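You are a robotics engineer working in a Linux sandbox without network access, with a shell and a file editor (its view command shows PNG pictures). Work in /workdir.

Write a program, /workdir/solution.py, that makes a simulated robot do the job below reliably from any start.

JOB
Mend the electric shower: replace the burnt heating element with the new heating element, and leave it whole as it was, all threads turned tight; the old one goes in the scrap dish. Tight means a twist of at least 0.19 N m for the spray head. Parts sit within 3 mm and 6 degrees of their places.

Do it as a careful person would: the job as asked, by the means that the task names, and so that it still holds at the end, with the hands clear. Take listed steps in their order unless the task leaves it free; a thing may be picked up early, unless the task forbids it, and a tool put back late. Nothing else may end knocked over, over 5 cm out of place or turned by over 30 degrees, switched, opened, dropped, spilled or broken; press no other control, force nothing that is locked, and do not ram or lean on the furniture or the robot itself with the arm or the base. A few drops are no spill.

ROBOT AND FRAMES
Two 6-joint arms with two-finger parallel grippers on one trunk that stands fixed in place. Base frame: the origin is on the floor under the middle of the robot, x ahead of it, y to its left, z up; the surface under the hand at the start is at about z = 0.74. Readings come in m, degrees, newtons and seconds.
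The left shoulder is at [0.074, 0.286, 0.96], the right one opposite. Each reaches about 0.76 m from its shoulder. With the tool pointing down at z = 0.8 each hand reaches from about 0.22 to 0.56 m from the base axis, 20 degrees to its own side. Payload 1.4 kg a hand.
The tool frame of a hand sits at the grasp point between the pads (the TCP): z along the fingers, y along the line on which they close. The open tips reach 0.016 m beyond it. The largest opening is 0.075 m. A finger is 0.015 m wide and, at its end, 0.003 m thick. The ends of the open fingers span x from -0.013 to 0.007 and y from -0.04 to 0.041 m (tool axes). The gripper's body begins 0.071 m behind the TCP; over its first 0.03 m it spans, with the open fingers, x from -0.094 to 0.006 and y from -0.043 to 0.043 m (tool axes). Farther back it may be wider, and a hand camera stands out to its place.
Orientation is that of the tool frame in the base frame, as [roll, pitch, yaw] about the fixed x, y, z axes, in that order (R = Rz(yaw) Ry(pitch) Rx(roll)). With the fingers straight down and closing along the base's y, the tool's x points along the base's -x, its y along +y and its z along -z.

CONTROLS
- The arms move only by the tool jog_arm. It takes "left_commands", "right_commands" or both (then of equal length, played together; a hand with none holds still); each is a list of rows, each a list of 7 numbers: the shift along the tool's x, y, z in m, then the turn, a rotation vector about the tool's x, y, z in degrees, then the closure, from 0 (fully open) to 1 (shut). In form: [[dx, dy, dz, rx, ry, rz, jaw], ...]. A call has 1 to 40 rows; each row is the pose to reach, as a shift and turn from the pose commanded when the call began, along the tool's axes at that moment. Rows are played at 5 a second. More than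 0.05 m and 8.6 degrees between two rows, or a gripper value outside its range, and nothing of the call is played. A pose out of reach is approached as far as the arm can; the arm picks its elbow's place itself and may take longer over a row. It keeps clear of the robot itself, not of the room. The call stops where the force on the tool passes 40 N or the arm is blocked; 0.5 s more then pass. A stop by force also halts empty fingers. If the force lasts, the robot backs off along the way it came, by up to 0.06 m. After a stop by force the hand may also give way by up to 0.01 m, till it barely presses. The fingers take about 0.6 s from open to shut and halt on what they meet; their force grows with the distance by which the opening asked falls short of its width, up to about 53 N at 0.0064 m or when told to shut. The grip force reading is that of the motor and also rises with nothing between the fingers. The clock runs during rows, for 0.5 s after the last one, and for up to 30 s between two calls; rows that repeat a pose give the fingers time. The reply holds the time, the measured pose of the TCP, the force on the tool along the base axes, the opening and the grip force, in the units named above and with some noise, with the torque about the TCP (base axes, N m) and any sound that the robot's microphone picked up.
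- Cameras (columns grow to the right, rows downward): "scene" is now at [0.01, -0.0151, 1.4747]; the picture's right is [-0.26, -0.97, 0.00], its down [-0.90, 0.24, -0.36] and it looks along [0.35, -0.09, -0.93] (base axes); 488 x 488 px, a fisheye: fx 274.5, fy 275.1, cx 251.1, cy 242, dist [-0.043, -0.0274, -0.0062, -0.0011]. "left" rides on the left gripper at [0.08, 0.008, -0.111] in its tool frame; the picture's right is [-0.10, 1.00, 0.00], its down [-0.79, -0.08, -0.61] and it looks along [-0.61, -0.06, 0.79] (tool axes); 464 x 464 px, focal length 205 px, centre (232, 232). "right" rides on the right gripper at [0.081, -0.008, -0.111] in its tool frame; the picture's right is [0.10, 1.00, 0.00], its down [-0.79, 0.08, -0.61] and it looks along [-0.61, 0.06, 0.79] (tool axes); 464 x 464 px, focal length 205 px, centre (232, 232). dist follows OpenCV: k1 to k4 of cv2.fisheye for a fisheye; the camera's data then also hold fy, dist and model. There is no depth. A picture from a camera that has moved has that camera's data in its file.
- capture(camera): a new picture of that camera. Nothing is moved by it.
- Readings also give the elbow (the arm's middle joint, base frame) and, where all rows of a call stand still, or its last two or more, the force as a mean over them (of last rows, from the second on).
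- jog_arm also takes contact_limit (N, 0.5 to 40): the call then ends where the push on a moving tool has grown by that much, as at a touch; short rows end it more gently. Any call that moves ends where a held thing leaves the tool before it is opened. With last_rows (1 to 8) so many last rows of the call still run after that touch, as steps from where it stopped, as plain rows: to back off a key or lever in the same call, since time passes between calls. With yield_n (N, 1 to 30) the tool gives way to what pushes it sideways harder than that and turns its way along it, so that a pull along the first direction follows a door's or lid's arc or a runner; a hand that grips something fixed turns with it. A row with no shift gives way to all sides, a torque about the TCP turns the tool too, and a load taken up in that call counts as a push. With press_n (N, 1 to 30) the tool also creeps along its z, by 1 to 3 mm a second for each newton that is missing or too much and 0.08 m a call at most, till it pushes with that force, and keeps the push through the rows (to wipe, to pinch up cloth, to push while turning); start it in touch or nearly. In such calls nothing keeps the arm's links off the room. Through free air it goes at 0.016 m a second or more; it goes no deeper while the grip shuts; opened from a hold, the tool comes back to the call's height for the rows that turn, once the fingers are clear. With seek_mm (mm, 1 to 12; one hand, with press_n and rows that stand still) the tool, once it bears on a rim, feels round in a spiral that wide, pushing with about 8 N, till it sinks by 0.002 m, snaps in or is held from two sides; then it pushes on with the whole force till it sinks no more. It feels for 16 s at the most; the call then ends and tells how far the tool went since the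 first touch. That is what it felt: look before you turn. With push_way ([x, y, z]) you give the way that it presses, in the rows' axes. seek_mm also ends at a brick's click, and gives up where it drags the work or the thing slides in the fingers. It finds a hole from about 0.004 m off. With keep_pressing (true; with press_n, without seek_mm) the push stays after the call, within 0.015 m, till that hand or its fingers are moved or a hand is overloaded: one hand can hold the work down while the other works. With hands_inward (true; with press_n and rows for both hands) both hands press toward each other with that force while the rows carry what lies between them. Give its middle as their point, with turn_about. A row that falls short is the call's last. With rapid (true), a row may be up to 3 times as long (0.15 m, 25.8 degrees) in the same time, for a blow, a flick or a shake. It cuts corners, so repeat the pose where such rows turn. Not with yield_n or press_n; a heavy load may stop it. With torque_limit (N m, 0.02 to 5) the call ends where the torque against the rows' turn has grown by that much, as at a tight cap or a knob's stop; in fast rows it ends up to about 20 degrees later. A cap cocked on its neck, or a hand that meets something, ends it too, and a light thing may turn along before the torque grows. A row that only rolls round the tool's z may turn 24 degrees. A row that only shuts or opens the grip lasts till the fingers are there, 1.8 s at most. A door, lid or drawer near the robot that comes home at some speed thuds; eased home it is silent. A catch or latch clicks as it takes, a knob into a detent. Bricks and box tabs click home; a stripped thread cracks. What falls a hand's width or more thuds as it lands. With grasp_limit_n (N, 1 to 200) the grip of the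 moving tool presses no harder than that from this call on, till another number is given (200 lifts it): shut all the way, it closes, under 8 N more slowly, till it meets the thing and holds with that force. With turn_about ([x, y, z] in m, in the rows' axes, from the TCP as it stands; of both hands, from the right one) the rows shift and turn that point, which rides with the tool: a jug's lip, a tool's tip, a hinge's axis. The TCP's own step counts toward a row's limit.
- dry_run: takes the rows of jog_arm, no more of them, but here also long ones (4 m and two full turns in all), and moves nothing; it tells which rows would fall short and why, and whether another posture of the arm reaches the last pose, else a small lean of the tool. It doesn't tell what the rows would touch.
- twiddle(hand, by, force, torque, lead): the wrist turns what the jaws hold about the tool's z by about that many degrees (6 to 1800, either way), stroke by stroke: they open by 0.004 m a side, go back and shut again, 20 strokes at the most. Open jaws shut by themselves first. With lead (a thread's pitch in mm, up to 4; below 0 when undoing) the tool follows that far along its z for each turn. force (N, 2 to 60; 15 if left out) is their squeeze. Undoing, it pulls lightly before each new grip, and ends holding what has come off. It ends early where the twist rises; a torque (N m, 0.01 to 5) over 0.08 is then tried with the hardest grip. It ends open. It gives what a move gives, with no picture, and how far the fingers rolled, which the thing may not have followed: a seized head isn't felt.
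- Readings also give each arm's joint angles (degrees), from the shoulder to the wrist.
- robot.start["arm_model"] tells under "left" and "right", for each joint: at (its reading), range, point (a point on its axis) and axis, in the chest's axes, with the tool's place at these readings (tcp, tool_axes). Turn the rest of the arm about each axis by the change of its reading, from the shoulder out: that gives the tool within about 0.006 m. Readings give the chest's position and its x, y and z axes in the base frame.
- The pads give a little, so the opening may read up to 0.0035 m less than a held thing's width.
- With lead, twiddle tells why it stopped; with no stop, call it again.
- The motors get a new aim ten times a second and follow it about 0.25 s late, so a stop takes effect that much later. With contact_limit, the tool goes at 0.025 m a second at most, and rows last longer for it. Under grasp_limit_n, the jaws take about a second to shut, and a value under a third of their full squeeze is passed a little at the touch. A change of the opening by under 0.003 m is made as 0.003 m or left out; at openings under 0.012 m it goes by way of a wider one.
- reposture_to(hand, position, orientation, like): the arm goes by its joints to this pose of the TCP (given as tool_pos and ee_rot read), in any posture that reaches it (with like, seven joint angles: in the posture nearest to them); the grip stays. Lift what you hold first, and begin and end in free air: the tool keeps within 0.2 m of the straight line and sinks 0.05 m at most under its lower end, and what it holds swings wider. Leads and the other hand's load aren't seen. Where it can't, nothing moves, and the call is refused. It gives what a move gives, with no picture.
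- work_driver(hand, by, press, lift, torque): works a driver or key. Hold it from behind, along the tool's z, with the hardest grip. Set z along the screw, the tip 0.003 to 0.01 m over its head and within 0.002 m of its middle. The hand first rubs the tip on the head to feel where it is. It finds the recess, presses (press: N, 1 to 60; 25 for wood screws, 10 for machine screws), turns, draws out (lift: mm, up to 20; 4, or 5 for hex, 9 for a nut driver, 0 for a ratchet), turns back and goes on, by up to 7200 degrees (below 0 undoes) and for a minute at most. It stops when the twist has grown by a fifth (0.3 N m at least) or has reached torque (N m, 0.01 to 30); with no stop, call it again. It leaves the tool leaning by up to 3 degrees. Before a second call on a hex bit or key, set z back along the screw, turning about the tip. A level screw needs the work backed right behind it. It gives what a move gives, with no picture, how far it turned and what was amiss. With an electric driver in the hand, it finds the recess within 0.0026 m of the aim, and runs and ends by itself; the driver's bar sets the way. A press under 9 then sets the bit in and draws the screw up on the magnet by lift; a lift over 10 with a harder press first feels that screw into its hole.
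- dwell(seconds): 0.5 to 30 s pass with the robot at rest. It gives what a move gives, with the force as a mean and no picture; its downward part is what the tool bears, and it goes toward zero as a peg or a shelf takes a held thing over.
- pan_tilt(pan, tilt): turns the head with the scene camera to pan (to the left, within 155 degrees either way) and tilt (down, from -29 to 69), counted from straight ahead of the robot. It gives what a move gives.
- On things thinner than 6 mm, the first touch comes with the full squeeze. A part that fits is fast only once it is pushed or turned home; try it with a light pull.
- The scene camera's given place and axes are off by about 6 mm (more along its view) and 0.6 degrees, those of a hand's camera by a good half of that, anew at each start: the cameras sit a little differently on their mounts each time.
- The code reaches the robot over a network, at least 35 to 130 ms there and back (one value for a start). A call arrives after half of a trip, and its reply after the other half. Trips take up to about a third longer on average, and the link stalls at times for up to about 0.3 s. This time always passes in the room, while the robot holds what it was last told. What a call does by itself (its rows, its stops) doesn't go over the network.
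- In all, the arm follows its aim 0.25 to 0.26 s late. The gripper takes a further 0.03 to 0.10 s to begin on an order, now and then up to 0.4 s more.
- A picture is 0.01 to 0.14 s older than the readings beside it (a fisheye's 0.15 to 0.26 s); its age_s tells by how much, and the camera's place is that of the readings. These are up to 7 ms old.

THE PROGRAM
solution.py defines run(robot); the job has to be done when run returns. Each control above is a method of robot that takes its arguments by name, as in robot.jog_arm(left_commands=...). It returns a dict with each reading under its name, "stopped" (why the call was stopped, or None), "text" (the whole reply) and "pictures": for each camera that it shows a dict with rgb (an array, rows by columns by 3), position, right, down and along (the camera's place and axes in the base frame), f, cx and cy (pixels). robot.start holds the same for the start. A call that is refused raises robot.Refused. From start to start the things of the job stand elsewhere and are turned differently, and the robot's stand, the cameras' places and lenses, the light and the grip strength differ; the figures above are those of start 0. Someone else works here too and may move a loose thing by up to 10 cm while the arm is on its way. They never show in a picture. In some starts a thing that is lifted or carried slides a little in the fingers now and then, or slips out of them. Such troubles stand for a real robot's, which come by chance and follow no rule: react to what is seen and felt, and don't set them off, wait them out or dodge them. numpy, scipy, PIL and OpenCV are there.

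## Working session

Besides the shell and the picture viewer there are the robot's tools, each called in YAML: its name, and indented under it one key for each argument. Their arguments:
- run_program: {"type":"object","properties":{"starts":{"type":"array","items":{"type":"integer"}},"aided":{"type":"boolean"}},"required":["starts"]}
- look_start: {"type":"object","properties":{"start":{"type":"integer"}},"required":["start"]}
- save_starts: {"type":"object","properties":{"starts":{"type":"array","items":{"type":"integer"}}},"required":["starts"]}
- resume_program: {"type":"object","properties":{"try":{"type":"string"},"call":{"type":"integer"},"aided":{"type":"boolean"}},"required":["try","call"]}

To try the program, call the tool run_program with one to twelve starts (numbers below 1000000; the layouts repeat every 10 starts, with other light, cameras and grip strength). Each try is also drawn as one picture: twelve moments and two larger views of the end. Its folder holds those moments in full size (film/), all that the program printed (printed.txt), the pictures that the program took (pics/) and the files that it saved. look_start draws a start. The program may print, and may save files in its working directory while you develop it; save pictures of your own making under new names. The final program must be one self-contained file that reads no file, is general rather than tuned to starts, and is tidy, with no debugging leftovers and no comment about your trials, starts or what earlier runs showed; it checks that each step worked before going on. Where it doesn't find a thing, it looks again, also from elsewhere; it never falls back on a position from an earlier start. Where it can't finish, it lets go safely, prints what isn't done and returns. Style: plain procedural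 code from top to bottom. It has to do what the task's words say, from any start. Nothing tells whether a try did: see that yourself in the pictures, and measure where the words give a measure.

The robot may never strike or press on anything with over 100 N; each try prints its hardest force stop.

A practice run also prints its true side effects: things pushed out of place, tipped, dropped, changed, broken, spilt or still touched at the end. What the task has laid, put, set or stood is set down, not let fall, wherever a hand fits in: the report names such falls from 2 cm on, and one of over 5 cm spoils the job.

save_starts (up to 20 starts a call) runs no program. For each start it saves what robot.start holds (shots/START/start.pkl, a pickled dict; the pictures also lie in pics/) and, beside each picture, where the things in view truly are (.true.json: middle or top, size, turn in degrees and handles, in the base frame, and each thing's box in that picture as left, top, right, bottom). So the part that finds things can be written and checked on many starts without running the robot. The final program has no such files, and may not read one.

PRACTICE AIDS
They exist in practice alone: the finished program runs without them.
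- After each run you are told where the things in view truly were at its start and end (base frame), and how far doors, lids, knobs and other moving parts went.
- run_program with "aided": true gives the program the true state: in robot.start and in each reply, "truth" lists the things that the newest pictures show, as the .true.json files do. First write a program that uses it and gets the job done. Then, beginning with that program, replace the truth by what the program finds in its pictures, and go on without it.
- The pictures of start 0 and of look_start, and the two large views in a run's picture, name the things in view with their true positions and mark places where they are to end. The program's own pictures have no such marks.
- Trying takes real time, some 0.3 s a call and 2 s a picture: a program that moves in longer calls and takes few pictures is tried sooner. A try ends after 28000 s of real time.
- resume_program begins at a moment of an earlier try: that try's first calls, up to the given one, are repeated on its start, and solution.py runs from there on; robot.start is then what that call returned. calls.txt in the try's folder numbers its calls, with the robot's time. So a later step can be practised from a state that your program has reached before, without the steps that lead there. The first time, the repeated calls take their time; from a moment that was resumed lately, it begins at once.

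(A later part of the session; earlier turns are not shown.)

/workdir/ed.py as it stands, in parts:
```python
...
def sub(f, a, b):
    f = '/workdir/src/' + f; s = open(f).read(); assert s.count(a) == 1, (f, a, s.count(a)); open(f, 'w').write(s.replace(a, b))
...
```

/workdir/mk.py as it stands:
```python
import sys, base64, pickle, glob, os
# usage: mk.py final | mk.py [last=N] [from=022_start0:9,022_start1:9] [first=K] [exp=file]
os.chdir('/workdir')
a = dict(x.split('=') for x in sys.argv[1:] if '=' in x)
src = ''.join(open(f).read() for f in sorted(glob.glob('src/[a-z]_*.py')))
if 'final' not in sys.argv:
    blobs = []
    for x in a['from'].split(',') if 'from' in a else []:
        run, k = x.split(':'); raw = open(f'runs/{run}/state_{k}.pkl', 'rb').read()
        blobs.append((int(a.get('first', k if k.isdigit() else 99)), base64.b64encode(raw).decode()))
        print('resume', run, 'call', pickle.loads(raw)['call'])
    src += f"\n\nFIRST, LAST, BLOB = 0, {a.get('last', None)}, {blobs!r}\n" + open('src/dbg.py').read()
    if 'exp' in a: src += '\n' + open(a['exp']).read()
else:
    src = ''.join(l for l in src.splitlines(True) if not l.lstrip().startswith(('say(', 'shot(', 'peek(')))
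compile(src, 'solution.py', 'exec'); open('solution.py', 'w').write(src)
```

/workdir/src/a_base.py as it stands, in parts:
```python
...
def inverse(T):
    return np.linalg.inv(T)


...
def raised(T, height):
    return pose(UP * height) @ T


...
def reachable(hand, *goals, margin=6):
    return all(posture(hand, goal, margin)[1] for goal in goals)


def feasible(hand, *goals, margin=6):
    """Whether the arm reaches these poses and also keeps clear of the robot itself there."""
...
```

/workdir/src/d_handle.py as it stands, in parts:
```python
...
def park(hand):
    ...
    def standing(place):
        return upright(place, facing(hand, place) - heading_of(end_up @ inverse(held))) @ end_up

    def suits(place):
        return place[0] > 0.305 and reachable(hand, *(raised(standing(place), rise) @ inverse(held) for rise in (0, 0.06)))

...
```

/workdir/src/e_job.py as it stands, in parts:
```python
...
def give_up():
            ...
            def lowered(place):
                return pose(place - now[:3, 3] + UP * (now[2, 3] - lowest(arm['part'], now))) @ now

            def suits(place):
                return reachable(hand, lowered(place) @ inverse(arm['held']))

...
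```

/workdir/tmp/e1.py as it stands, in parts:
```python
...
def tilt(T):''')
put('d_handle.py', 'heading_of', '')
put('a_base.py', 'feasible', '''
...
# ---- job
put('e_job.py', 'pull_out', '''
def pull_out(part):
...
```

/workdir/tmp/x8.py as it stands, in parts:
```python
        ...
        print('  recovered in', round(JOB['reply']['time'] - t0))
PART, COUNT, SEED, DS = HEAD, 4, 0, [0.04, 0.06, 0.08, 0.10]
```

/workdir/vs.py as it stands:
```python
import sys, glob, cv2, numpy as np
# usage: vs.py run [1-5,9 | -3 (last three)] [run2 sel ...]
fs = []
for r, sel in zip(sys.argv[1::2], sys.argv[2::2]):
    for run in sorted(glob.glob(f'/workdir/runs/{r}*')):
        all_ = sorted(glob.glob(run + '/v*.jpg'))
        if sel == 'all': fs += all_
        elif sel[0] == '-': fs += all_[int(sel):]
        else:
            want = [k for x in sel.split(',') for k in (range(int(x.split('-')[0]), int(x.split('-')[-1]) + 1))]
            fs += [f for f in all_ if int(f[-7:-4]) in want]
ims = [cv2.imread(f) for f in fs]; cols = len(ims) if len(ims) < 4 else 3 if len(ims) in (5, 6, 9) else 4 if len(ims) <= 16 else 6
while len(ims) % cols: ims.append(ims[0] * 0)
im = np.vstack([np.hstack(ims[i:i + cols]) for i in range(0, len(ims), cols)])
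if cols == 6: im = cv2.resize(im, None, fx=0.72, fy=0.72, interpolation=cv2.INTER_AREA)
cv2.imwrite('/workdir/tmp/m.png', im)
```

```bash
cd /workdir && awk '/== d0/{f=1} f' runs/062_start63/log.txt | grep "^v\|^==\|TROUBLE\|dry" | cut -c1-130 | sed -n '1,12p;38,60p'; python3 vs.py 062_start63 5-12
```

```text
== d0 call 126 t=197.8 electric  [0.378, -0.022, 0.77] y-73.0 t0 [0.74, 0.8] | baffle pl [0.383, -0.039, 0.828] y-74.0 t0 [0.815, 
v5 locate/see_near/see_loose share 0.17 [ 291.3 -213.5  771.3] yaw-140.3 tilt[-25.5 -23. ]
v6 see_near/see_loose/improved share 0.25 [ 243.1 -220.1  756.8] yaw-21.1 tilt[34.4 -7.4]
v7 see_near/see_loose/improved share 0.35 [ 238.9 -220.6  766.3] yaw-20.0 tilt[ 31.4 -11.4]
v8 locate/see_near/see_loose share 0.22 [ 364.9 -167.6  775.8] yaw-119.9 tilt[-16. -27.]
v9 see_near/see_loose/improved share 0.27 [ 364.7 -164.7  773.3] yaw-119.9 tilt[-15.7 -26.6]
v10 see_near/see_loose/improved share 0.27 [ 364.7 -164.5  773. ] yaw-120.0 tilt[-15.6 -26.7]
v11 locate/see_near/see_loose share 0.30 [383.5   6.6 792.6] yaw121.2 tilt[-22.4  45.1]
v12 see_near/see_loose/improved share 0.31 [410.5  64.  782.9] yaw-160.4 tilt[-54.6 -17.3]
v13 see_near/see_loose/improved share 0.31 [410.5  63.9 782.7] yaw-160.8 tilt[-54.6 -17.2]
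v14 locate/see_near/see_loose share 0.31 [368.2 -37.2 794. ] yaw119.7 tilt[-25.1  41.7]
v15 see_near/see_loose/improved share 0.42 [401.3 -25.5 758.1] yaw-159.0 tilt[-33.2  -6.7]
TROUBLE recover the spray head is not to be found
v41 locate/see_near/see_loose share 0.35 [ 241.9 -226.8  777.4] yaw-180.0 tilt[-27.3   0.2]
v42 see_near/see_loose/improved share 0.44 [ 258.2 -221.7  773.4] yaw-159.3 tilt[-31.2  -7. ]
v43 see_near/see_loose/improved share 0.43 [ 258.1 -221.6  772.4] yaw-159.6 tilt[-29.2  -7.1]
v44 locate/see_near/see_loose share 0.31 [ 273.3 -211.3  768.5] yaw-160.1 tilt[-25.3  -9.8]
v45 see_near/see_loose/improved share 0.59 [ 227.4 -225.7  809.7] yaw179.2 tilt[39.3  3.3]
v46 see_near/see_loose/improved share 0.59 [ 227.4 -225.7  809.7] yaw179.2 tilt[39.3  3.3]
v47 fetch/pick_up/see_loose share 0.46 [ 227.  -224.6  809.8] yaw178.9 tilt[39.9  4.4]
v48 pick_up/see_loose/improved share 0.45 [ 227.  -224.6  809.8] yaw178.9 tilt[39.9  4.4]
v49 pick_up/see_loose/improved share 0.45 [ 226.9 -224.7  809.9] yaw178.8 tilt[39.7  4.6]
v50 fetch/pick_up/see_held share 0.49 [ 226.6 -226.3  842.2] yaw179.3 tilt[38.3  4.2]
v51 fetch/pick_up/see_held share 0.43 [ 230.  -227.3  843.9] yaw179.1 tilt[35.8  4.5]
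v52 fetch/hand_over/see_held share 0.59 [501.4  -6.7 940.4] yaw137.0 tilt[-0.  56.7]
v53 fetch/hand_over/see_held share 0.50 [499.2  -8.7 940.4] yaw135.4 tilt[ 1. 57.]
v54 hand_over/see_in_depth/see_offered share 0.56 [502.2 -11.2 934.2] yaw137.1 tilt[ 1.  56.7]
v55 hand_over/see_in_depth/see_offered share 0.62 [504.7  -9.2 935. ] yaw137.0 tilt[ 0.1 56.7]
v56 fetch/hand_over/see_held share 0.63 [503.6 -11.5 937.2] yaw155.9 tilt[ 0.4 57.1]
v57 park/set_down/see_held share 0.68 [321.7 237.  754.6] yaw177.4 tilt[ 2.9 -1.1]
  dry right hand would fall short: row 2, 3 (row 2: the arm would meet the other arm; short by 0.006 m and 1.0 degrees; another po
v58 fetch/pick_up/see_loose share 0.54 [318.4 234.8 745.5] yaw177.2 tilt[ 0.  -1.2]
v59 pick_up/see_loose/improved share 0.54 [318.4 234.9 745.6] yaw177.2 tilt[ 0.  -1.3]
v60 pick_up/see_loose/improved share 0.54 [318.4 234.9 745.5] yaw177.2 tilt[ 0.  -1.2]
v61 fetch/pick_up/see_held share 0.49 [313.1 223.7 763.3] yaw177.2 tilt[1.5 0.7]
```

View /workdir/tmp/m.png

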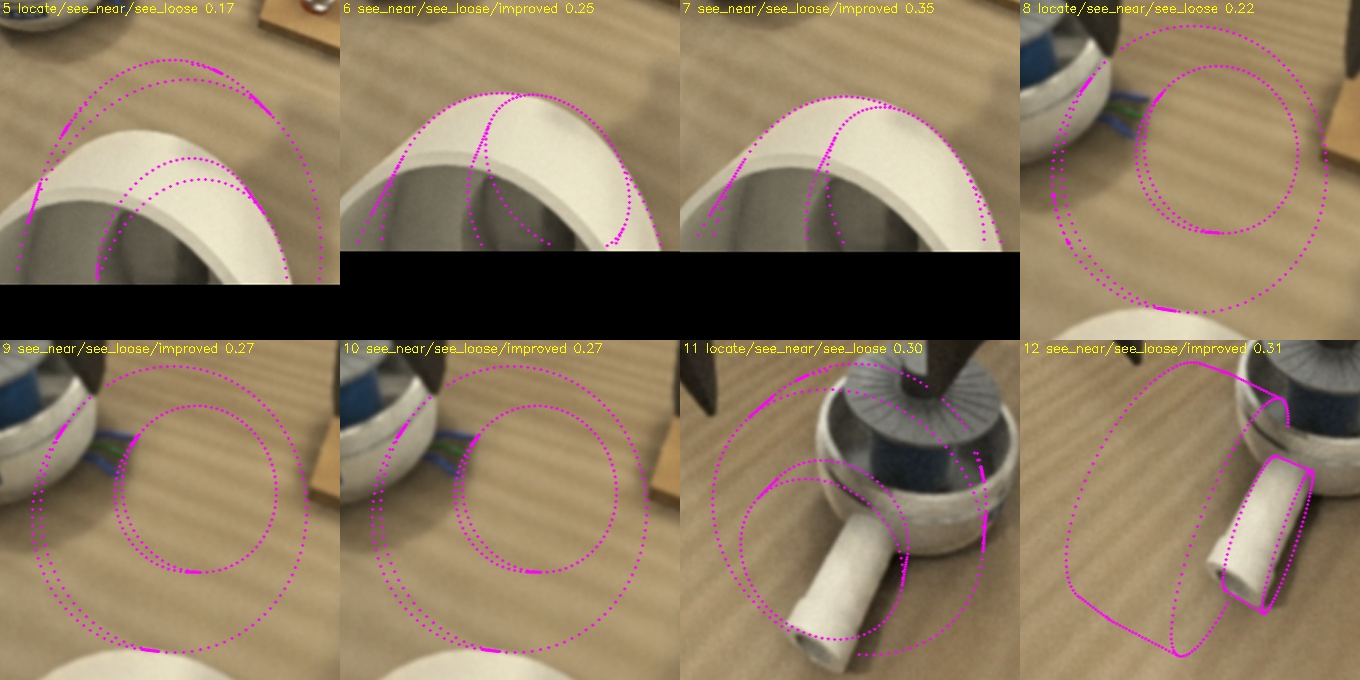

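```bash
cd /workdir && python3 - <<'E'
from ed import *
sub('d_handle.py',"return place[0] > 0.305 and reachable(hand, *(raised(standing(place), rise) @ inverse(held) for rise in (0, 0.06)))",
"return place[0] > 0.305 and feasible(hand, *(raised(standing(place), rise) @ inverse(held) for rise in (0.06, -0.01)))")
sub('e_job.py',"return reachable(hand, lowered(place) @ inverse(arm['held']))","return feasible(hand, lowered(place) @ inverse(arm['held']))")
E
sed -i 's/HEAD, 4, 0, /HEAD, 4, 0, /' tmp/x8.py; python3 mk.py from=056_start63:5,056_start65:5,056_start67:5,056_start70:5 last=5 exp=tmp/x8.py
```

```text
resume 056_start63 call 94
resume 056_start65 call 95
resume 056_start67 call 94
resume 056_start70 call 97
```

resume_program:
  try: "056_start63"
  call: 94
  aided: true

```text
start 63: the program ran to its end; ended at 461 s after 140 calls; force stops 0; side effects: none; picture: runs/065_start63/film.png
truly, at the start (base frame, m): electric shower middle [0.504, -0.083, 0.77], turned -94.0 degrees; new heating element middle [0.464, -0.263, 0.771], turned -89.0 degrees; spray head middle [0.503, -0.101, 0.822], turned -94.0 degrees; scrap dish top [0.486, 0.239, 0.744], turned -64.0 degrees; card holder middle [0.464, -0.263, 0.747], turned -89.0 degrees; scrap dish middle [0.486, 0.239, 0.752], turned -64.0 degrees
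truly, at the end (base frame, m): electric shower middle [0.378, -0.022, 0.77], turned -74.0 degrees; baffle plate middle [0.383, -0.038, 0.828], turned -76.0 degrees; new heating element middle [0.464, -0.263, 0.771], turned -89.0 degrees; heating chamber middle [0.383, -0.039, 0.793], turned -74.0 degrees; spray head middle [0.724, -0.538, 0.798], turned 134.0 degrees; scrap dish top [0.486, 0.239, 0.744], turned -64.0 degrees; card holder middle [0.464, -0.263, 0.747], turned -89.0 degrees; scrap dish middle [0.486, 0.239, 0.752], turned -64.0 degrees
The shower is mended.
DROP 0.06 -83 (array([ 344., -499.,   58.]), 90)
Trouble in the step "recover": the spray head is not to be found
Trouble in the step "recover": the spray head is not to be found
Trouble in the step "recover": the spray head is not to be found
```

resume_program:
  try: "056_start67"
  call: 94
  aided: true

```text
start 67: the program ran to its end; ended at 640 s after 414 calls; force stops 0; side effects: none; picture: runs/066_start67/film.png
truly, at the start (base frame, m): electric shower middle [0.508, -0.085, 0.77], turned -103.0 degrees; new heating element middle [0.488, -0.265, 0.771], turned -115.0 degrees; spray head middle [0.505, -0.102, 0.822], turned -103.0 degrees; scrap dish top [0.482, 0.206, 0.744], turned -78.0 degrees; card holder middle [0.488, -0.265, 0.747], turned -115.0 degrees; scrap dish middle [0.482, 0.206, 0.752], turned -78.0 degrees
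truly, at the end (base frame, m): electric shower middle [0.374, -0.017, 0.77], turned -72.0 degrees; baffle plate middle [0.38, -0.034, 0.828], turned -63.0 degrees; new heating element middle [0.49, -0.266, 0.771], turned -115.0 degrees; heating chamber middle [0.38, -0.034, 0.793], turned -72.0 degrees; spray head middle [0.324, -0.264, 0.776], turned 77.0 degrees; scrap dish top [0.482, 0.206, 0.744], turned -78.0 degrees; card holder middle [0.491, -0.266, 0.747], turned -113.0 degrees; scrap dish middle [0.482, 0.206, 0.752], turned -78.0 degrees
truly, parts that move: kitchen light switch slides from 0 (shut) to 4 (open) mm: -0 at the start, -0 to -0 on the way, -0 at the end
The shower is mended.
DROP 0.06 -122 (array([ -81., -140.,   34.]), 180)
  recovered in 92
DROP 0.08 -84 (array([  -5., -203.,   34.]), 180)
  recovered in 90
DROP 0.06 -72 (array([-133., -145.,   34.]), 180)
  recovered in 94
DROP 0.08 -117 (array([-113., -205.,   34.]), 180)
  recovered in 96
```

resume_program:
  try: "056_start70"
  call: 97
  aided: true

```text
start 70: the program ran to its end; ended at 667 s after 424 calls; force stops 0; side effects: none; picture: runs/067_start70/film.png
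truly, at the start (base frame, m): electric shower middle [0.537, -0.132, 0.77], turned -80.0 degrees; new heating element middle [0.512, -0.335, 0.771], turned -67.0 degrees; spray head middle [0.54, -0.15, 0.822], turned -80.0 degrees; scrap dish top [0.483, 0.173, 0.744], turned -76.0 degrees; scrap dish middle [0.483, 0.173, 0.752], turned -76.0 degrees; card holder middle [0.512, -0.335, 0.747], turned -67.0 degrees
truly, at the end (base frame, m): electric shower middle [0.377, -0.026, 0.77], turned -72.0 degrees; baffle plate middle [0.392, -0.156, 0.752], turned 51.0 degrees; heating chamber middle [0.383, -0.042, 0.793], turned -72.0 degrees; spray head middle [0.326, -0.27, 0.776], turned -125.0 degrees; scrap dish top [0.483, 0.173, 0.744], turned -76.0 degrees; card holder middle [0.512, -0.335, 0.747], turned -67.0 degrees; scrap dish middle [0.483, 0.173, 0.752], turned -76.0 degrees
The shower is mended.
DROP 0.1 -124 (array([-119., -185.,   40.]), 170)
  recovered in 94
DROP 0.06 -95 (array([  19., -177.,   35.]), 180)
  recovered in 91
DROP 0.04 -99 (array([-116., -199.,   35.]), 180)
Trouble in the step "recover": the spray head is not where it was
  recovered in 126
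DROP 0.04 -93 (array([ -95., -155.,   35.]), 180)
  recovered in 90
```

```bash
cd /workdir && rm -rf runs/050_* runs/053_* && cp -r src tmp/src_v9b && python3 mk.py
```

```text
(no output)
```

run_program:
  starts: [77,78,79,80,81,82,83,84,85,86,87,88]
  aided: true

```text
start 77: the program ran to its end; ended at 636 s after 439 calls; force stops 0; side effects: none; picture: runs/068_start77/film.png
truly, at the start (base frame, m): electric shower middle [0.508, -0.085, 0.77], turned -103.0 degrees; new heating element middle [0.488, -0.265, 0.771], turned -115.0 degrees; spray head middle [0.505, -0.102, 0.822], turned -103.0 degrees; scrap dish top [0.482, 0.206, 0.744], turned -78.0 degrees; card holder middle [0.488, -0.265, 0.747], turned -115.0 degrees; scrap dish middle [0.482, 0.206, 0.752], turned -78.0 degrees
truly, at the end (base frame, m): electric shower middle [0.504, -0.087, 0.77], turned -103.0 degrees; spray head middle [0.5, -0.105, 0.822], turned 7.0 degrees; burnt heating element middle [0.478, 0.2, 0.757], turned -41.0 degrees; scrap dish top [0.482, 0.206, 0.744], turned -78.0 degrees; card holder middle [0.486, -0.265, 0.747], turned -115.0 degrees; scrap dish middle [0.482, 0.206, 0.752], turned -78.0 degrees
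truly, parts that move: kitchen light switch slides from 0 (shut) to 4 (open) mm: -0 at the start, -0 to -0 on the way, -0 at the end
Trouble in the step "take off the spray head": a move was stopped: stopped in row 5 (right hand): the held thing left the tool; the commanded pose is now the measured one
Trouble in the step "take off the baffle plate": a move was stopped: stopped in row 26 (right hand): the held thing left the tool; the commanded pose is now the measured one
The shower is mended.

start 78: the program ran to its end; ended at 616 s after 418 calls; force stops 0; side effects: none; picture: runs/068_start78/film.png
truly, at the start (base frame, m): electric shower middle [0.503, -0.029, 0.77], turned -105.0 degrees; new heating element middle [0.361, -0.157, 0.752], turned -30.0 degrees; spray head middle [0.498, -0.047, 0.822], turned -105.0 degrees; scrap dish top [0.479, 0.195, 0.744], turned -90.0 degrees; scrap dish middle [0.479, 0.195, 0.752], turned -90.0 degrees; card holder middle [0.501, -0.256, 0.747], turned -87.0 degrees
truly, at the end (base frame, m): electric shower middle [0.495, -0.033, 0.77], turned -105.0 degrees; spray head middle [0.49, -0.05, 0.822], turned -33.0 degrees; burnt heating element middle [0.478, 0.192, 0.757], turned -40.0 degrees; scrap dish top [0.479, 0.195, 0.744], turned -90.0 degrees; card holder middle [0.501, -0.256, 0.747], turned -87.0 degrees; scrap dish middle [0.479, 0.195, 0.752], turned -90.0 degrees
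truly, parts that move: kitchen light switch slides from 0 (shut) to 4 (open) mm: -0 at the start, -0 to -0 on the way, -0 at the end
The shower is mended.

start 79: the program ran to its end; ended at 560 s after 400 calls; force stops 0; side effects: none; picture: runs/068_start79/film.png
truly, at the start (base frame, m): electric shower middle [0.513, -0.078, 0.77], turned -102.0 degrees; new heating element middle [0.473, -0.317, 0.771], turned -67.0 degrees; spray head middle [0.509, -0.095, 0.822], turned -102.0 degrees; scrap dish top [0.505, 0.179, 0.744], turned -69.0 degrees; card holder middle [0.473, -0.317, 0.747], turned -67.0 degrees; scrap dish middle [0.505, 0.179, 0.752], turned -69.0 degrees
truly, at the end (base frame, m): electric shower middle [0.511, -0.079, 0.77], turned -101.0 degrees; spray head middle [0.508, -0.097, 0.822], turned -26.0 degrees; burnt heating element middle [0.507, 0.2, 0.756], turned -48.0 degrees; scrap dish top [0.505, 0.179, 0.744], turned -69.0 degrees; card holder middle [0.47, -0.316, 0.747], turned -67.0 degrees; scrap dish middle [0.505, 0.179, 0.752], turned -69.0 degrees
truly, parts that move: kitchen light switch slides from 0 (shut) to 4 (open) mm: -0 at the start, -0 to -0 on the way, -0 at the end
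Trouble in the step "fit the heating chamber": the heating chamber is not where it was
The shower is mended.

start 80: the program ran to its end; ended at 558 s after 382 calls; force stops 0; side effects: none; picture: runs/068_start80/film.png
truly, at the start (base frame, m): electric shower middle [0.537, -0.132, 0.77], turned -80.0 degrees; new heating element middle [0.512, -0.335, 0.771], turned -67.0 degrees; spray head middle [0.54, -0.15, 0.822], turned -80.0 degrees; scrap dish top [0.483, 0.173, 0.744], turned -76.0 degrees; card holder middle [0.512, -0.335, 0.747], turned -67.0 degrees; scrap dish middle [0.483, 0.173, 0.752], turned -76.0 degrees
truly, at the end (base frame, m): electric shower middle [0.531, -0.132, 0.77], turned -80.0 degrees; spray head middle [0.534, -0.15, 0.822], turned -8.0 degrees; burnt heating element middle [0.479, 0.182, 0.757], turned -49.0 degrees; scrap dish top [0.483, 0.173, 0.744], turned -76.0 degrees; card holder middle [0.508, -0.334, 0.747], turned -67.0 degrees; scrap dish middle [0.483, 0.173, 0.752], turned -76.0 degrees
truly, parts that move: kitchen light switch slides from 0 (shut) to 4 (open) mm: -0 at the start, -0 to -0 on the way, -0 at the end
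The shower is mended.

start 81: the program ran to its end; ended at 570 s after 408 calls; force stops 0; side effects: none; picture: runs/068_start81/film.png
truly, at the start (base frame, m): electric shower middle [0.499, -0.131, 0.77], turned -97.0 degrees; new heating element middle [0.526, -0.285, 0.752], turned -91.0 degrees; spray head middle [0.497, -0.148, 0.822], turned -97.0 degrees; scrap dish top [0.508, 0.172, 0.744], turned -88.0 degrees; card holder middle [0.457, -0.311, 0.747], turned -88.0 degrees; scrap dish middle [0.508, 0.172, 0.752], turned -88.0 degrees
truly, at the end (base frame, m): electric shower middle [0.494, -0.131, 0.77], turned -97.0 degrees; spray head middle [0.492, -0.149, 0.822], turned -23.0 degrees; burnt heating element middle [0.514, 0.184, 0.757], turned -44.0 degrees; scrap dish top [0.508, 0.172, 0.744], turned -88.0 degrees; card holder middle [0.457, -0.311, 0.747], turned -88.0 degrees; scrap dish middle [0.508, 0.172, 0.752], turned -88.0 degrees
truly, parts that move: kitchen light switch slides from 0 (shut) to 4 (open) mm: -0 at the start, -0 to -0 on the way, -0 at the end
The shower is mended.

start 82: the program ran to its end; ended at 586 s after 426 calls; force stops 0; side effects: none; picture: runs/068_start82/film.png
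truly, at the start (base frame, m): electric shower middle [0.514, -0.123, 0.77], turned -72.0 degrees; new heating element middle [0.494, -0.371, 0.771], turned -103.0 degrees; spray head middle [0.52, -0.14, 0.822], turned -72.0 degrees; scrap dish top [0.525, 0.112, 0.744], turned -111.0 degrees; card holder middle [0.494, -0.371, 0.747], turned -103.0 degrees; scrap dish middle [0.525, 0.112, 0.752], turned -111.0 degrees
truly, at the end (base frame, m): electric shower middle [0.509, -0.125, 0.77], turned -72.0 degrees; spray head middle [0.515, -0.141, 0.822], turned 6.0 degrees; burnt heating element middle [0.526, 0.119, 0.757], turned -108.0 degrees; scrap dish top [0.524, 0.112, 0.744], turned -111.0 degrees; card holder middle [0.49, -0.37, 0.747], turned -103.0 degrees; scrap dish middle [0.524, 0.112, 0.752], turned -111.0 degrees
truly, parts that move: kitchen light switch slides from 0 (shut) to 4 (open) mm: -0 at the start, -0 to -0 on the way, -0 at the end
Trouble in the step "lay the burnt element in the dish": a move was stopped: out of reach
The shower is mended.

start 83: the program ran to its end; ended at 545 s after 386 calls; force stops 0; side effects: none; picture: runs/068_start83/film.png
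truly, at the start (base frame, m): electric shower middle [0.504, -0.083, 0.77], turned -94.0 degrees; new heating element middle [0.464, -0.263, 0.771], turned -89.0 degrees; spray head middle [0.503, -0.101, 0.822], turned -94.0 degrees; scrap dish top [0.486, 0.239, 0.744], turned -64.0 degrees; card holder middle [0.464, -0.263, 0.747], turned -89.0 degrees; scrap dish middle [0.486, 0.239, 0.752], turned -64.0 degrees
truly, at the end (base frame, m): electric shower middle [0.496, -0.083, 0.77], turned -94.0 degrees; spray head middle [0.495, -0.1, 0.822], turned -20.0 degrees; burnt heating element middle [0.485, 0.246, 0.757], turned -40.0 degrees; scrap dish top [0.486, 0.239, 0.744], turned -64.0 degrees; card holder middle [0.461, -0.263, 0.747], turned -89.0 degrees; scrap dish middle [0.486, 0.239, 0.752], turned -64.0 degrees
truly, parts that move: kitchen light switch slides from 0 (shut) to 4 (open) mm: -0 at the start, -0 to -0 on the way, -0 at the end
The shower is mended.

start 84: the program ran to its end; ended at 611 s after 405 calls; force stops 0; side effects: none; picture: runs/068_start84/film.png
truly, at the start (base frame, m): electric shower middle [0.518, -0.066, 0.77], turned -107.0 degrees; new heating element middle [0.417, -0.336, 0.752], turned 77.0 degrees; spray head middle [0.513, -0.083, 0.822], turned -107.0 degrees; scrap dish top [0.476, 0.182, 0.744], turned -101.0 degrees; scrap dish middle [0.476, 0.182, 0.752], turned -101.0 degrees; card holder middle [0.51, -0.271, 0.747], turned -104.0 degrees
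truly, at the end (base frame, m): electric shower middle [0.507, -0.068, 0.77], turned -106.0 degrees; spray head middle [0.502, -0.085, 0.822], turned -31.0 degrees; burnt heating element middle [0.47, 0.179, 0.757], turned -43.0 degrees; scrap dish top [0.476, 0.182, 0.744], turned -101.0 degrees; scrap dish middle [0.476, 0.182, 0.752], turned -101.0 degrees; card holder middle [0.51, -0.271, 0.747], turned -104.0 degrees
truly, parts that move: kitchen light switch slides from 0 (shut) to 4 (open) mm: -0 at the start, -0 to -0 on the way, -0 at the end
The shower is mended.

start 85: the program ran to its end; ended at 576 s after 407 calls; force stops 0; side effects: none; picture: runs/068_start85/film.png
truly, at the start (base frame, m): electric shower middle [0.493, -0.101, 0.77], turned -110.0 degrees; new heating element middle [0.497, -0.357, 0.771], turned -100.0 degrees; spray head middle [0.487, -0.117, 0.822], turned -110.0 degrees; scrap dish top [0.505, 0.119, 0.744], turned -93.0 degrees; card holder middle [0.497, -0.357, 0.747], turned -100.0 degrees; scrap dish middle [0.505, 0.119, 0.752], turned -93.0 degrees
truly, at the end (base frame, m): electric shower middle [0.49, -0.103, 0.77], turned -110.0 degrees; spray head middle [0.484, -0.119, 0.822], turned -34.0 degrees; burnt heating element middle [0.513, 0.131, 0.757], turned -46.0 degrees; scrap dish top [0.505, 0.119, 0.744], turned -93.0 degrees; card holder middle [0.494, -0.357, 0.747], turned -100.0 degrees; scrap dish middle [0.505, 0.119, 0.752], turned -93.0 degrees
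truly, parts that move: kitchen light switch slides from 0 (shut) to 4 (open) mm: -0 at the start, -0 to -0 on the way, -0 at the end
Trouble in the step "fit the heating chamber": the heating chamber is not where it was
The shower is mended.

start 86: the program ran to its end; ended at 690 s after 501 calls; force stops 0; side effects: none; picture: runs/068_start86/film.png
truly, at the start (base frame, m): electric shower middle [0.502, 0.048, 0.77], turned -88.0 degrees; new heating element middle [0.549, -0.174, 0.752], turned 57.0 degrees; spray head middle [0.502, 0.031, 0.822], turned -88.0 degrees; scrap dish top [0.475, 0.285, 0.744], turned -84.0 degrees; card holder middle [0.443, -0.194, 0.747], turned -93.0 degrees; scrap dish middle [0.475, 0.285, 0.752], turned -84.0 degrees
truly, at the end (base frame, m): electric shower middle [0.497, 0.051, 0.77], turned -87.0 degrees; spray head middle [0.498, 0.034, 0.822], turned -12.0 degrees; burnt heating element middle [0.47, 0.287, 0.757], turned 88.0 degrees; scrap dish top [0.475, 0.285, 0.744], turned -84.0 degrees; scrap dish middle [0.475, 0.285, 0.752], turned -84.0 degrees; card holder middle [0.443, -0.194, 0.747], turned -93.0 degrees
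truly, parts that move: kitchen light switch slides from 0 (shut) to 4 (open) mm: -0 at the start, -0 to -0 on the way, -0 at the end
Trouble in the step "bring the shower closer": a move was stopped: stopped in row 5 (right hand): the held thing left the tool; the commanded pose is now the measured one
Trouble in the step "take off the heating chamber": the heating chamber has slipped out of the fingers
The shower is mended.

start 87: the program ran to its end; ended at 547 s after 395 calls; force stops 0; side effects: none; picture: runs/068_start87/film.png
truly, at the start (base frame, m): electric shower middle [0.508, -0.085, 0.77], turned -103.0 degrees; new heating element middle [0.488, -0.265, 0.771], turned -115.0 degrees; spray head middle [0.505, -0.102, 0.822], turned -103.0 degrees; scrap dish top [0.482, 0.206, 0.744], turned -78.0 degrees; card holder middle [0.488, -0.265, 0.747], turned -115.0 degrees; scrap dish middle [0.482, 0.206, 0.752], turned -78.0 degrees
truly, at the end (base frame, m): electric shower middle [0.501, -0.085, 0.77], turned -103.0 degrees; spray head middle [0.497, -0.102, 0.822], turned -42.0 degrees; burnt heating element middle [0.481, 0.215, 0.757], turned -48.0 degrees; scrap dish top [0.482, 0.206, 0.744], turned -78.0 degrees; card holder middle [0.485, -0.264, 0.747], turned -116.0 degrees; scrap dish middle [0.482, 0.206, 0.752], turned -78.0 degrees
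truly, parts that move: kitchen light switch slides from 0 (shut) to 4 (open) mm: -0 at the start, -0 to -0 on the way, -0 at the end
The shower is mended.

start 88: the program ran to its end; ended at 633 s after 443 calls; force stops 0; side effects: none; picture: runs/068_start88/film.png
truly, at the start (base frame, m): electric shower middle [0.503, -0.029, 0.77], turned -105.0 degrees; new heating element middle [0.361, -0.157, 0.752], turned -30.0 degrees; spray head middle [0.498, -0.047, 0.822], turned -105.0 degrees; scrap dish top [0.479, 0.195, 0.744], turned -90.0 degrees; scrap dish middle [0.479, 0.195, 0.752], turned -90.0 degrees; card holder middle [0.501, -0.256, 0.747], turned -87.0 degrees
truly, at the end (base frame, m): electric shower middle [0.492, -0.031, 0.77], turned -104.0 degrees; spray head middle [0.488, -0.048, 0.822], turned -31.0 degrees; burnt heating element middle [0.479, 0.193, 0.757], turned -40.0 degrees; scrap dish top [0.479, 0.195, 0.744], turned -90.0 degrees; card holder middle [0.501, -0.256, 0.747], turned -87.0 degrees; scrap dish middle [0.479, 0.195, 0.752], turned -90.0 degrees
truly, parts that move: kitchen light switch slides from 0 (shut) to 4 (open) mm: -0 at the start, -0 to -0 on the way, -0 at the end
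Trouble in the step "fit the heating chamber": the heating chamber is not where it was
The shower is mended.
```

```bash
cd /workdir; for s in 79 85 88; do echo "### $s"; grep "^== 10" runs/068_start$s/log.txt | grep -o "^== [0-9r]*\|heating c[^|]*"; grep -B5 -m1 "TROUBLE" runs/068_start$s/log.txt | grep "^v" | cut -c1-150;  awk '/TROUBLE/{f=1} f' runs/068_start$s/log.txt | grep "^v" | head -6 | cut -c1-150; done; grep -B8 -A6 -m1 "TROUBLE" runs/068_start82/log.txt | sed 's/F\[.*\] w/w/' | cut -c1-330
```

```text
### 79
== 10
heating c [0.467, -0.186, 0.768] y-71.0 t0 [0.74, 0.796] 
== 10r2
heating c [0.545, -0.194, 0.768] y-73.0 t0 [0.74, 0.796] 
v49 fetch/pick_up/see_loose share 0.19 [ 471.  -204.   740.7] yaw105.5 tilt[ 0.2 -0.3]
v50 pick_up/see_loose/improved share 0.49 [ 494.5 -212.2  756.5] yaw105.7 tilt[ 0.5 -0.6]
v51 pick_up/see_loose/improved share 0.91 [ 521.4 -205.4  736.6] yaw107.4 tilt[1.8 0.1]
v52 locate/see_near/see_loose share 0.87 [ 539.8 -216.6  740. ] yaw-0.0 tilt[-0.   0.2]
v53 see_near/see_loose/improved share 0.88 [ 539.9 -216.5  739.7] yaw0.0 tilt[-0.   0.2]
v54 see_near/see_loose/improved share 0.87 [ 539.7 -216.6  740.3] yaw0.0 tilt[-0.1  0.2]
v55 fetch/pick_up/see_loose share 0.91 [ 535.6 -214.2  738.5] yaw-0.0 tilt[0.1 0.2]
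v56 pick_up/see_loose/improved share 0.91 [ 535.7 -214.1  738.3] yaw-0.0 tilt[0.1 0.1]
v57 pick_up/see_loose/improved share 0.91 [ 535.7 -214.1  738.3] yaw-0.0 tilt[0.1 0.1]
### 85
== 10
heating c [0.443, -0.196, 0.768] y-76.0 t0 [0.74, 0.796] 
== 10r2
heating c [0.457, -0.269, 0.768] y-75.0 t0 [0.74, 0.796] 
v48 fetch/pick_up/see_loose share 0.03 [ 435.4 -194.4  740.9] yaw105.4 tilt[0.  0.1]
v49 pick_up/see_loose/improved share 0.05 [ 442.7 -200.7  723.2] yaw105.4 tilt[-0.3 -0. ]
v50 pick_up/see_loose/improved share 0.13 [ 441.3 -221.7  709. ] yaw105.6 tilt[-0.4 -0.5]
v51 locate/see_near/see_loose share 0.94 [ 454.5 -268.3  737.2] yaw0.0 tilt[0.5 0.3]
v52 see_near/see_loose/improved share 0.94 [ 454.7 -268.3  736.8] yaw0.0 tilt[0.6 0.3]
v53 see_near/see_loose/improved share 0.94 [ 454.5 -268.3  737.1] yaw0.0 tilt[0.6 0.3]
v54 fetch/pick_up/see_loose share 0.90 [ 454.6 -268.2  738.1] yaw-0.1 tilt[0.6 0.3]
v55 pick_up/see_loose/improved share 0.90 [ 454.7 -268.2  737.9] yaw-0.1 tilt[0.6 0.2]
v56 pick_up/see_loose/improved share 0.90 [ 454.7 -268.2  737.9] yaw-0.1 tilt[0.6 0.3]
### 88
== 10
heating c [0.479, -0.36, 0.768] y-99.0 t0 [0.74, 0.796] 
== 10r2
heating c [0.48, -0.45, 0.768] y-99.0 t0 [0.74, 0.796] 
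v58 fetch/pick_up/see_loose share 0.04 [ 445.1 -341.7  739.9] yaw80.7 tilt[-0. -0.]
v59 pick_up/see_loose/improved share 0.06 [ 457.1 -327.3  725.8] yaw80.7 tilt[-0.  0.]
v60 pick_up/see_loose/improved share 0.06 [ 456.7 -327.5  726.6] yaw80.7 tilt[-0. -0.]
v61 locate/see_near/see_loose share 0.89 [ 462.4 -455.7  734.9] yaw0.0 tilt[0.9 0.3]
v62 see_near/see_loose/improved share 0.89 [ 462.3 -455.7  734.8] yaw0.0 tilt[1.  0.3]
v63 see_near/see_loose/improved share 0.89 [ 462.4 -455.8  734.5] yaw-0.0 tilt[1.  0.3]
v64 fetch/pick_up/see_loose share 0.92 [ 460.  -457.2  734.5] yaw-0.0 tilt[1.  0.3]
v65 pick_up/see_loose/improved share 0.92 [ 460.1 -457.3  734.3] yaw0.0 tilt[1.1 0.3]
v66 pick_up/see_loose/improved share 0.92 [ 460.  -457.2  734.6] yaw0.0 tilt[1.  0.3]
  #180 t254 survey/rest/travel l n15 p[238.7 334.2 979.1] lag[-0.8 -1.2 -1.4][-0.2 -0.  -0.3] w0.0749 
   dish [534.4  96.6 744. ] [133.3 101.2]
  #182 t258 scrap/look_into_dish/carry r n13 p[493.2  87.8 865.5] lag[ 0.2 -1.2  0.6][-0.2  0.  -0.4] w0.024 
v26 scrap/look_into_dish/see_held share 0.96 [523.8  86.2 833.5] yaw129.8 tilt[-22.4 -18.3]
   dish [547.1 110.2 744. ] [143.  106.4]
  #184 t259 scrap/lay/carry r n4 p[524.7 119.4 815.3] lag[-1.7 -3.3 -3.4][-0.8  0.6 -0.2] w0.024 
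  #185 t261 scrap/lay r n5 p[533.7 128.6 806.6] lag[ 7.3  5.9 28.1][ 1.7 -2.1 -0.3] w0.024 
  #186 t263 lay/let_go/jaws r n1 p[534.2 127.4 809.7] lag[ 7.8  4.7 31.2][ 1.5 -1.8 -0.4] w0.048 right hand out of reach, approached as far as the arm can: row 1 (row 1: the arm can't take that pose from this posture; short by 0.0 m and 3.0 degrees)
TROUBLE lay the burnt element in the dish a move was stopped: out of reach
  #187 t264 get_clear/relax l n1 p[239.5 333.3 979.9] lag[ 0.4 -0.9 -1.1][-0.  -0.1 -0.1] w0.0749 
  #187 t264 get_clear/relax r n1 p[539.8 136.4 811.8] lag[5.6 9.  0.1][ 4.  -4.4  0.1] w0.048 
  #188 t265 get_clear/jaws r n1 p[538.5 133.6 808.1] lag[ 4.3  6.2 -3.6][ 3.7 -4.   0.1] w0.072 
  #189 t266 get_clear r n3 p[513.3 110.4 806.9] lag[ -3.6  -1.3 -23.3][ 1.5 -1.6  0.2] w0.072 
  #190 t266 get_clear/jaws l n1 p[239.3 333.6 979.9] lag[ 0.2 -0.6 -1.1][-0.  -0.1 -0. ] w0.0749 
  #192 t268 get_clear/lift r n5 p[508.1 106.  862.4] lag[ -8.7  -5.6 -37.5][ 0.2 -0.1  0.2] w0.072 
```

```bash
cd /workdir && awk '/^== 7 /{f=1} /^== 9 /{f=0} f' runs/068_start82/log.txt | tail -42 | cut -c1-215; tail -2 runs/068_start82/log.txt; python3 vs.py 068_start82 25-30; for s in 77 78 79 80 81 83 84 85 86 87 88; do grep "scrap/lay [lr]" runs/068_start$s/log.txt | cut -c1-170; done
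```

```text
  #188 t265 get_clear/jaws r n1 p[538.5 133.6 808.1] lag[ 4.3  6.2 -3.6][ 3.7 -4.   0.1] F[0.8, 0.5, 4.1] T[-0.38, 0.37, 0.03] w0.072 
  #189 t266 get_clear r n3 p[513.3 110.4 806.9] lag[ -3.6  -1.3 -23.3][ 1.5 -1.6  0.2] F[2.4, 2.4, 1.9] T[-0.2, 0.16, -0.04] w0.072 
  #190 t266 get_clear/jaws l n1 p[239.3 333.6 979.9] lag[ 0.2 -0.6 -1.1][-0.  -0.1 -0. ] F[-0.3, 0.1, -0.4] T[-0.03, -0.02, 0.02] w0.0749 
  #192 t268 get_clear/lift r n5 p[508.1 106.  862.4] lag[ -8.7  -5.6 -37.5][ 0.2 -0.1  0.2] F[-0.9, -1.7, -0.5] T[0.01, -0.06, 0.01] w0.072 
  #193 t269 get_clear/renew_aim r n0 p[515.4 111.  893.4] lag[-1.4 -0.6 -6.5][-0.3  0.4  0.2] F[-1.0, -1.8, -1.2] T[0.06, -0.08, 0.02] w0.072 
  #195 t270 get_clear/lift l n1 p[239.3 333.6 979.9] lag[ 0.2 -0.6 -1.1][-0.  -0.1 -0. ] F[0.2, 0.5, -1.1] T[-0.03, 0.03, 0.0] w0.0749 
== 8r2 call 195 t=269.9 electric  [0.34, -0.044, 0.77] y-60.0 t0 [0.74, 0.8] | baffle pl [0.357, -0.409, 0.752] y-110.0 t0 [0.74, 0.765] | new heati [0.494, -0.371, 0.771] y-103.0 t0 [0.747, 0.796] | heating c [0.44
  #196 t274 survey/rest/travel r n16 p[ 252.5 -377.7  983.1] lag[ 0.7  0.5 -0.2][ 0.1 -0.4 -0.2] F[0.1, -0.3, 0.1] T[-0.03, -0.03, -0.04] w0.072 
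   dish [534.1  96.4 744. ] [132.6 100.8]
  #198 t275 locate/look_down_at/jaws l n1 p[239.3 333.5 979.9] lag[ 0.2 -0.7 -1.1][-0.  -0.1 -0.1] F[0.1, 0.6, 0.2] T[-0.01, -0.04, -0.03] w0.0749 
  #199 t278 look_down_at/travel l n13 p[544.6 115.2 901.3] lag[0.6 0.3 3.4][-0.2 -0.   0.5] F[0.8, -0.3, 0.8] T[-0.02, -0.02, 0.01] w0.0749 
v27 locate/see_near/see_loose share 0.85 [547.4 129.1 743.5] yaw40.2 tilt[-43.8 -36.9]
v28 see_near/see_loose/improved share 0.85 [547.4 129.1 743.5] yaw40.2 tilt[-43.8 -36.9]
v29 see_near/see_loose/improved share 0.85 [547.9 128.7 741.7] yaw-140.8 tilt[-43.9 -36.8]
  #202 t280 scrap/pick_up/jaws l n1 p[544.2 115.5 897.2] lag[ 0.2  0.6 -0.7][0.  0.2 0.3] F[0.3, 0.0, 0.2] T[0.01, -0.03, 0.0] w0.049 
  #203 t283 scrap/pick_up/travel l n14 p[529.5 111.8 809.9] lag[ 0.6 -1.1  3. ][-0.2 -0.  -0.3] F[-3.5, 1.7, -0.1] T[0.02, 0.02, -0.01] w0.049 
v30 scrap/pick_up/see_loose share 0.86 [545.9 131.3 741.7] yaw40.3 tilt[-43.8 -37. ]
v31 pick_up/see_loose/improved share 0.86 [545.9 131.3 741.6] yaw-139.9 tilt[-43.8 -37. ]
v32 pick_up/see_loose/improved share 0.87 [545.8 131.2 741.8] yaw-139.9 tilt[-43.8 -37. ]
  #205 t284 scrap/pick_up/settle l n2 p[528.3 113.6 786.2] lag[ 0.6 -1.2  4.9][-0.3 -0.1 -0.1] F[3.2, -1.3, 0.6] T[0.05, 0.06, -0.03] w0.049 
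  #206 t285 scrap/pick_up/settle l n2 p[526.6 115.3 779.8] lag[-0.5 -0.4  2.4][-0.4  0.1 -0.2] F[-2.6, 0.6, 0.0] T[0.0, 0.03, -0.02] w0.049 
  #207 t286 scrap/pick_up/settle l n2 p[528.1 114.9 780.8] lag[ 0.1 -0.4  2.2][-0.3  0.1 -0.2] F[0.0, -0.2, 0.2] T[0.0, 0.0, 0.0] w0.049 
  #208 t287 scrap/pick_up l n1 p[527.9 115.4 763.8] lag[-0.3  0.2  2.8][-0.3  0.1 -0.1] F[-4.3, 0.8, 0.5] T[-0.02, 0.03, 0.03] w0.049 
  #209 t288 close_on/grip/jaws l n1 p[528.3 115.3 764.2] lag[0.1 0.1 3.2][-0.2 -0.1 -0.1] F[1.1, -0.5, 1.5] T[0.01, 0.04, -0.01] w0.0238 
  #211 t289 scrap/pick_up/lift l n3 p[526.8 115.3 789.9] lag[-0.6 -0.2 -5.9][-0.1  0.4 -0.1] F[5.3, -2.1, -0.8] T[-0.01, -0.02, -0.01] w0.0238 
v33 scrap/pick_up/see_held share 0.87 [543.5 129.5 767.7] yaw-167.5 tilt[-43.7 -36.9]
   dish [516.2 103.7 744. ] [132.4  62.3]
  #214 t293 scrap/look_into_dish/carry l n13 p[471.  116.3 870.4] lag[-1.5 -0.8 -3.2][ 0.1  0.6 -0. ] F[-1.2, 0.7, -0.6] T[0.08, 0.01, 0.06] w0.0238 
v34 scrap/look_into_dish/see_held share 0.95 [495.8 110.7 861.9] yaw-25.0 tilt[-47.3  19.7]
   dish [531.6 114.4 744. ] [126.   97.2]
  #216 t294 scrap/lay/carry l n5 p[529.7 108.5 819.7] lag[-0.6 -1.1  1. ][-0.3 -0.2 -0.2] F[-6.3, 3.3, 1.0] T[-0.03, -0.07, 0.01] w0.0238 
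  #217 t296 scrap/lay l n5 p[530.9 107.5 782.2] lag[-0.3 -1.7  3.2][-0.3 -0.2 -0.2] F[0.3, -1.1, 0.3] T[0.04, 0.02, -0.02] w0.0238 
  #218 t297 lay/let_go/jaws l n1 p[531.7 108.1 781.3] lag[ 0.5 -1.1  2.3][-0.2 -0.1 -0.2] F[0.4, -0.2, 0.4] T[0.04, -0.02, 0.03] w0.0478 
  #219 t298 scrap/lay l n4 p[522.  113.5 861.5] lag[-0.   0.6 -5.7][ 0.1  0.6 -0.1] F[-5.3, 1.7, -0.3] T[0.01, -0.02, 0.03] w0.0478 
  #220 t300 lay/look_down_at/jaws l n1 p[522.3 112.6 862.7] lag[ 0.3 -0.3 -4.5][ 0.   0.5 -0.2] F[0.6, -0.4, 0.7] T[0.0, -0.02, 0.0] w0.0746 
  #222 t302 lay/look_down_at/travel l n5 p[516.3 114.8 892.7] lag[-0.   0.1 -3.9][ 0.1  0.6 -0.1] F[3.6, -1.4, 1.0] T[0.01, 0.06, 0.03] w0.0746 
v35 scrap/lay/see_loose share 0.93 [559.2 114.4 743.2] yaw162.7 tilt[-54.4  17.8]
v36 lay/see_loose/improved share 0.93 [559.5 114.3 742.4] yaw162.2 tilt[-54.5  17.8]
v37 lay/see_loose/improved share 0.93 [559.5 114.2 742.2] yaw162.0 tilt[-54.4  17.9]
   dish [529.5 116.5 744. ] [125.3  95.3]
   off [ 6.7  5.4 -1.4]
  #224 t305 scrap/rest/travel l n12 p[241.2 335.  980.5] lag[ 1.7 -0.4 -0. ][ 0.2 -0.3 -0.1] F[2.0, 0.7, 1.8] T[-0.01, -0.01, 0.02] w0.0746 
left offset [-0.4  2.6 -1.9  0.   1.   1.2] mount [-3.1 -1.7  5.2]
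right offset [-2.7 -0.6  1.1 -0.6 -2.1  0.8] mount [-3.  -0.9 -0.1]
  #233 t329 scrap/lay r n5 p[484.9 208.1 784.2] lag[ 3.1 -1.9  4.2][-0.  -0.1 -0.6] F[3.1, 4.2, -1.1] T[-0.06, -0.01, -0.05] w0.0241 
  #235 t332 scrap/lay r n4 p[467.  189.6 851.2] lag[-0.3 -2.6 -8.3][-0.7  0.3 -0.2] F[-0.6, -1.5, -0.6] T[0.04, -0.04, 0.0] w0.0479 
  #175 t262 scrap/lay r n5 p[471.7 208.6 801.8] lag[ 0.6 -1.9  2.6][-0.1 -0.  -0.3] F[1.2, 0.6, 0.6] T[-0.04, 0.04, 0.04] w0.024 
  #177 t264 scrap/lay r n4 p[455.1 188.7 869.7] lag[-1.1 -3.3 -8.7][-0.5  0.4 -0.3] F[1.4, 1.9, -1.6] T[0.02, -0.06, 0.0] w0.048 
  #174 t250 scrap/lay r n5 p[502.2 209.3 809. ] lag[0.6 0.2 4.7][ 0.  -0.1 -0.3] F[-0.5, 0.6, 0.3] T[-0.01, 0.0, -0.01] w0.0239 
  #176 t253 scrap/lay r n4 p[485.3 190.  876. ] lag[-1.  -1.3 -8.1][-0.5  0.3  0. ] F[-2.6, -3.2, -1.0] T[0.07, 0.0, -0.03] w0.0478 
  #180 t265 scrap/lay r n5 p[485.3 187.  785.8] lag[ 0.4 -0.4  1.8][-0.3  0.2 -0.3] F[-0.1, -0.6, -0.6] T[-0.02, 0.03, 0.01] w0.0238 
  #182 t267 scrap/lay r n4 p[470.5 167.4 854.6] lag[ 0.3 -2.7 -9.2][-0.4  0.5 -0.2] F[-0.4, -0.3, -1.6] T[0.07, -0.08, 0.02] w0.0478 
  #183 t258 scrap/lay r n5 p[501.4 191.4 797.9] lag[-0.6 -0.6  3.4][-0.1  0.1 -0.4] F[-0.4, 0.5, 0.4] T[-0.02, -0.01, -0.02] w0.024 
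  #185 t261 scrap/lay r n4 p[483.3 172.9 864.6] lag[-3.1 -1.7 -9.4][-0.7  0.6 -0.2] F[-2.6, -2.6, -0.6] T[0.01, -0.02, 0.01] w0.048 
  #184 t260 scrap/lay r n5 p[482.4 246.4 786.5] lag[-1.3 -0.   3.1][-0.1 -0.1  0. ] F[0.5, 0.9, 0.3] T[-0.04, 0.0, 0.0] w0.0241 
  #186 t262 scrap/lay r n4 p[468.1 227.2 854.1] lag[-1.9 -1.4 -8.8][-0.6  0.4 -0. ] F[-0.8, -1.6, -0.8] T[0.03, -0.08, 0.01] w0.0479 
  #182 t275 scrap/lay r n5 p[474.6 189.7 787.4] lag[ 1.1 -0.9  3.1][-0.2  0.1 -0.2] F[0.1, 0.2, 0.4] T[-0.04, 0.05, -0.03] w0.0241 
  #184 t277 scrap/lay r n4 p[458.4 171.1 855.9] lag[-0.6 -2.  -8.2][-0.7  0.4 -0.2] F[-0.9, -2.1, -0.2] T[0.02, -0.04, 0.0] w0.0479 
  #186 t268 scrap/lay r n5 p[513.3 132.8 803.4] lag[ 5.3  6.5 24.9][ 1.8 -1.3 -0.3] F[-2.1, -1.0, 5.4] T[-0.54, 0.57, -0.15] w0.0236 
  #188 t271 scrap/lay r n4 p[489.5 111.3 851.8] lag[-2.2  0.5 -6.7][-0.2  0.6 -0. ] F[-2.7, -3.0, -0.3] T[0.05, -0.02, 0.02] w0.0475 
  #262 t359 scrap/lay l n5 p[463.9 289.9 772.4] lag[0.9 1.2 3.5][-0.2 -0.2  0.2] F[2.8, -0.6, -1.6] T[-0.01, 0.04, 0.01] w0.0239 
  #264 t361 scrap/lay l n4 p[460.5 288.8 854.5] lag[-0.9 -0.  -4.4][-0.1  0.3  0. ] F[-0.2, 0.3, -0.8] T[0.04, -0.05, -0.01] w0.0477 
  #183 t256 scrap/lay r n5 p[489.9 214.1 781. ] lag[ 2.  -1.3  1.9][-0.3  0.2 -0.4] F[-0.8, -1.4, 0.2] T[-0.03, 0.02, 0.0] w0.0237 
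  #185 t258 scrap/lay r n4 p[474.8 195.5 850.5] lag[ 1.2 -2.4 -8.1][-0.5  0.5 -0.2] F[-1.0, -0.6, -0.6] T[0.04, -0.06, 0.0] w0.0477 
  #181 t265 scrap/lay r n5 p[472.9 209.2 802. ] lag[ 1.3 -1.9  2.6][-0.1  0.1 -0.2] F[0.4, 0.8, 0.3] T[0.03, 0.03, -0.01] w0.0239 
  #183 t267 scrap/lay r n4 p[457.5 191.  869.2] lag[ 0.9 -1.6 -9.4][-0.6  0.4 -0.1] F[0.0, 0.1, -1.1] T[0.03, -0.01, 0.01] w0.0481 
```

View /workdir/runs/068_start82/film.png

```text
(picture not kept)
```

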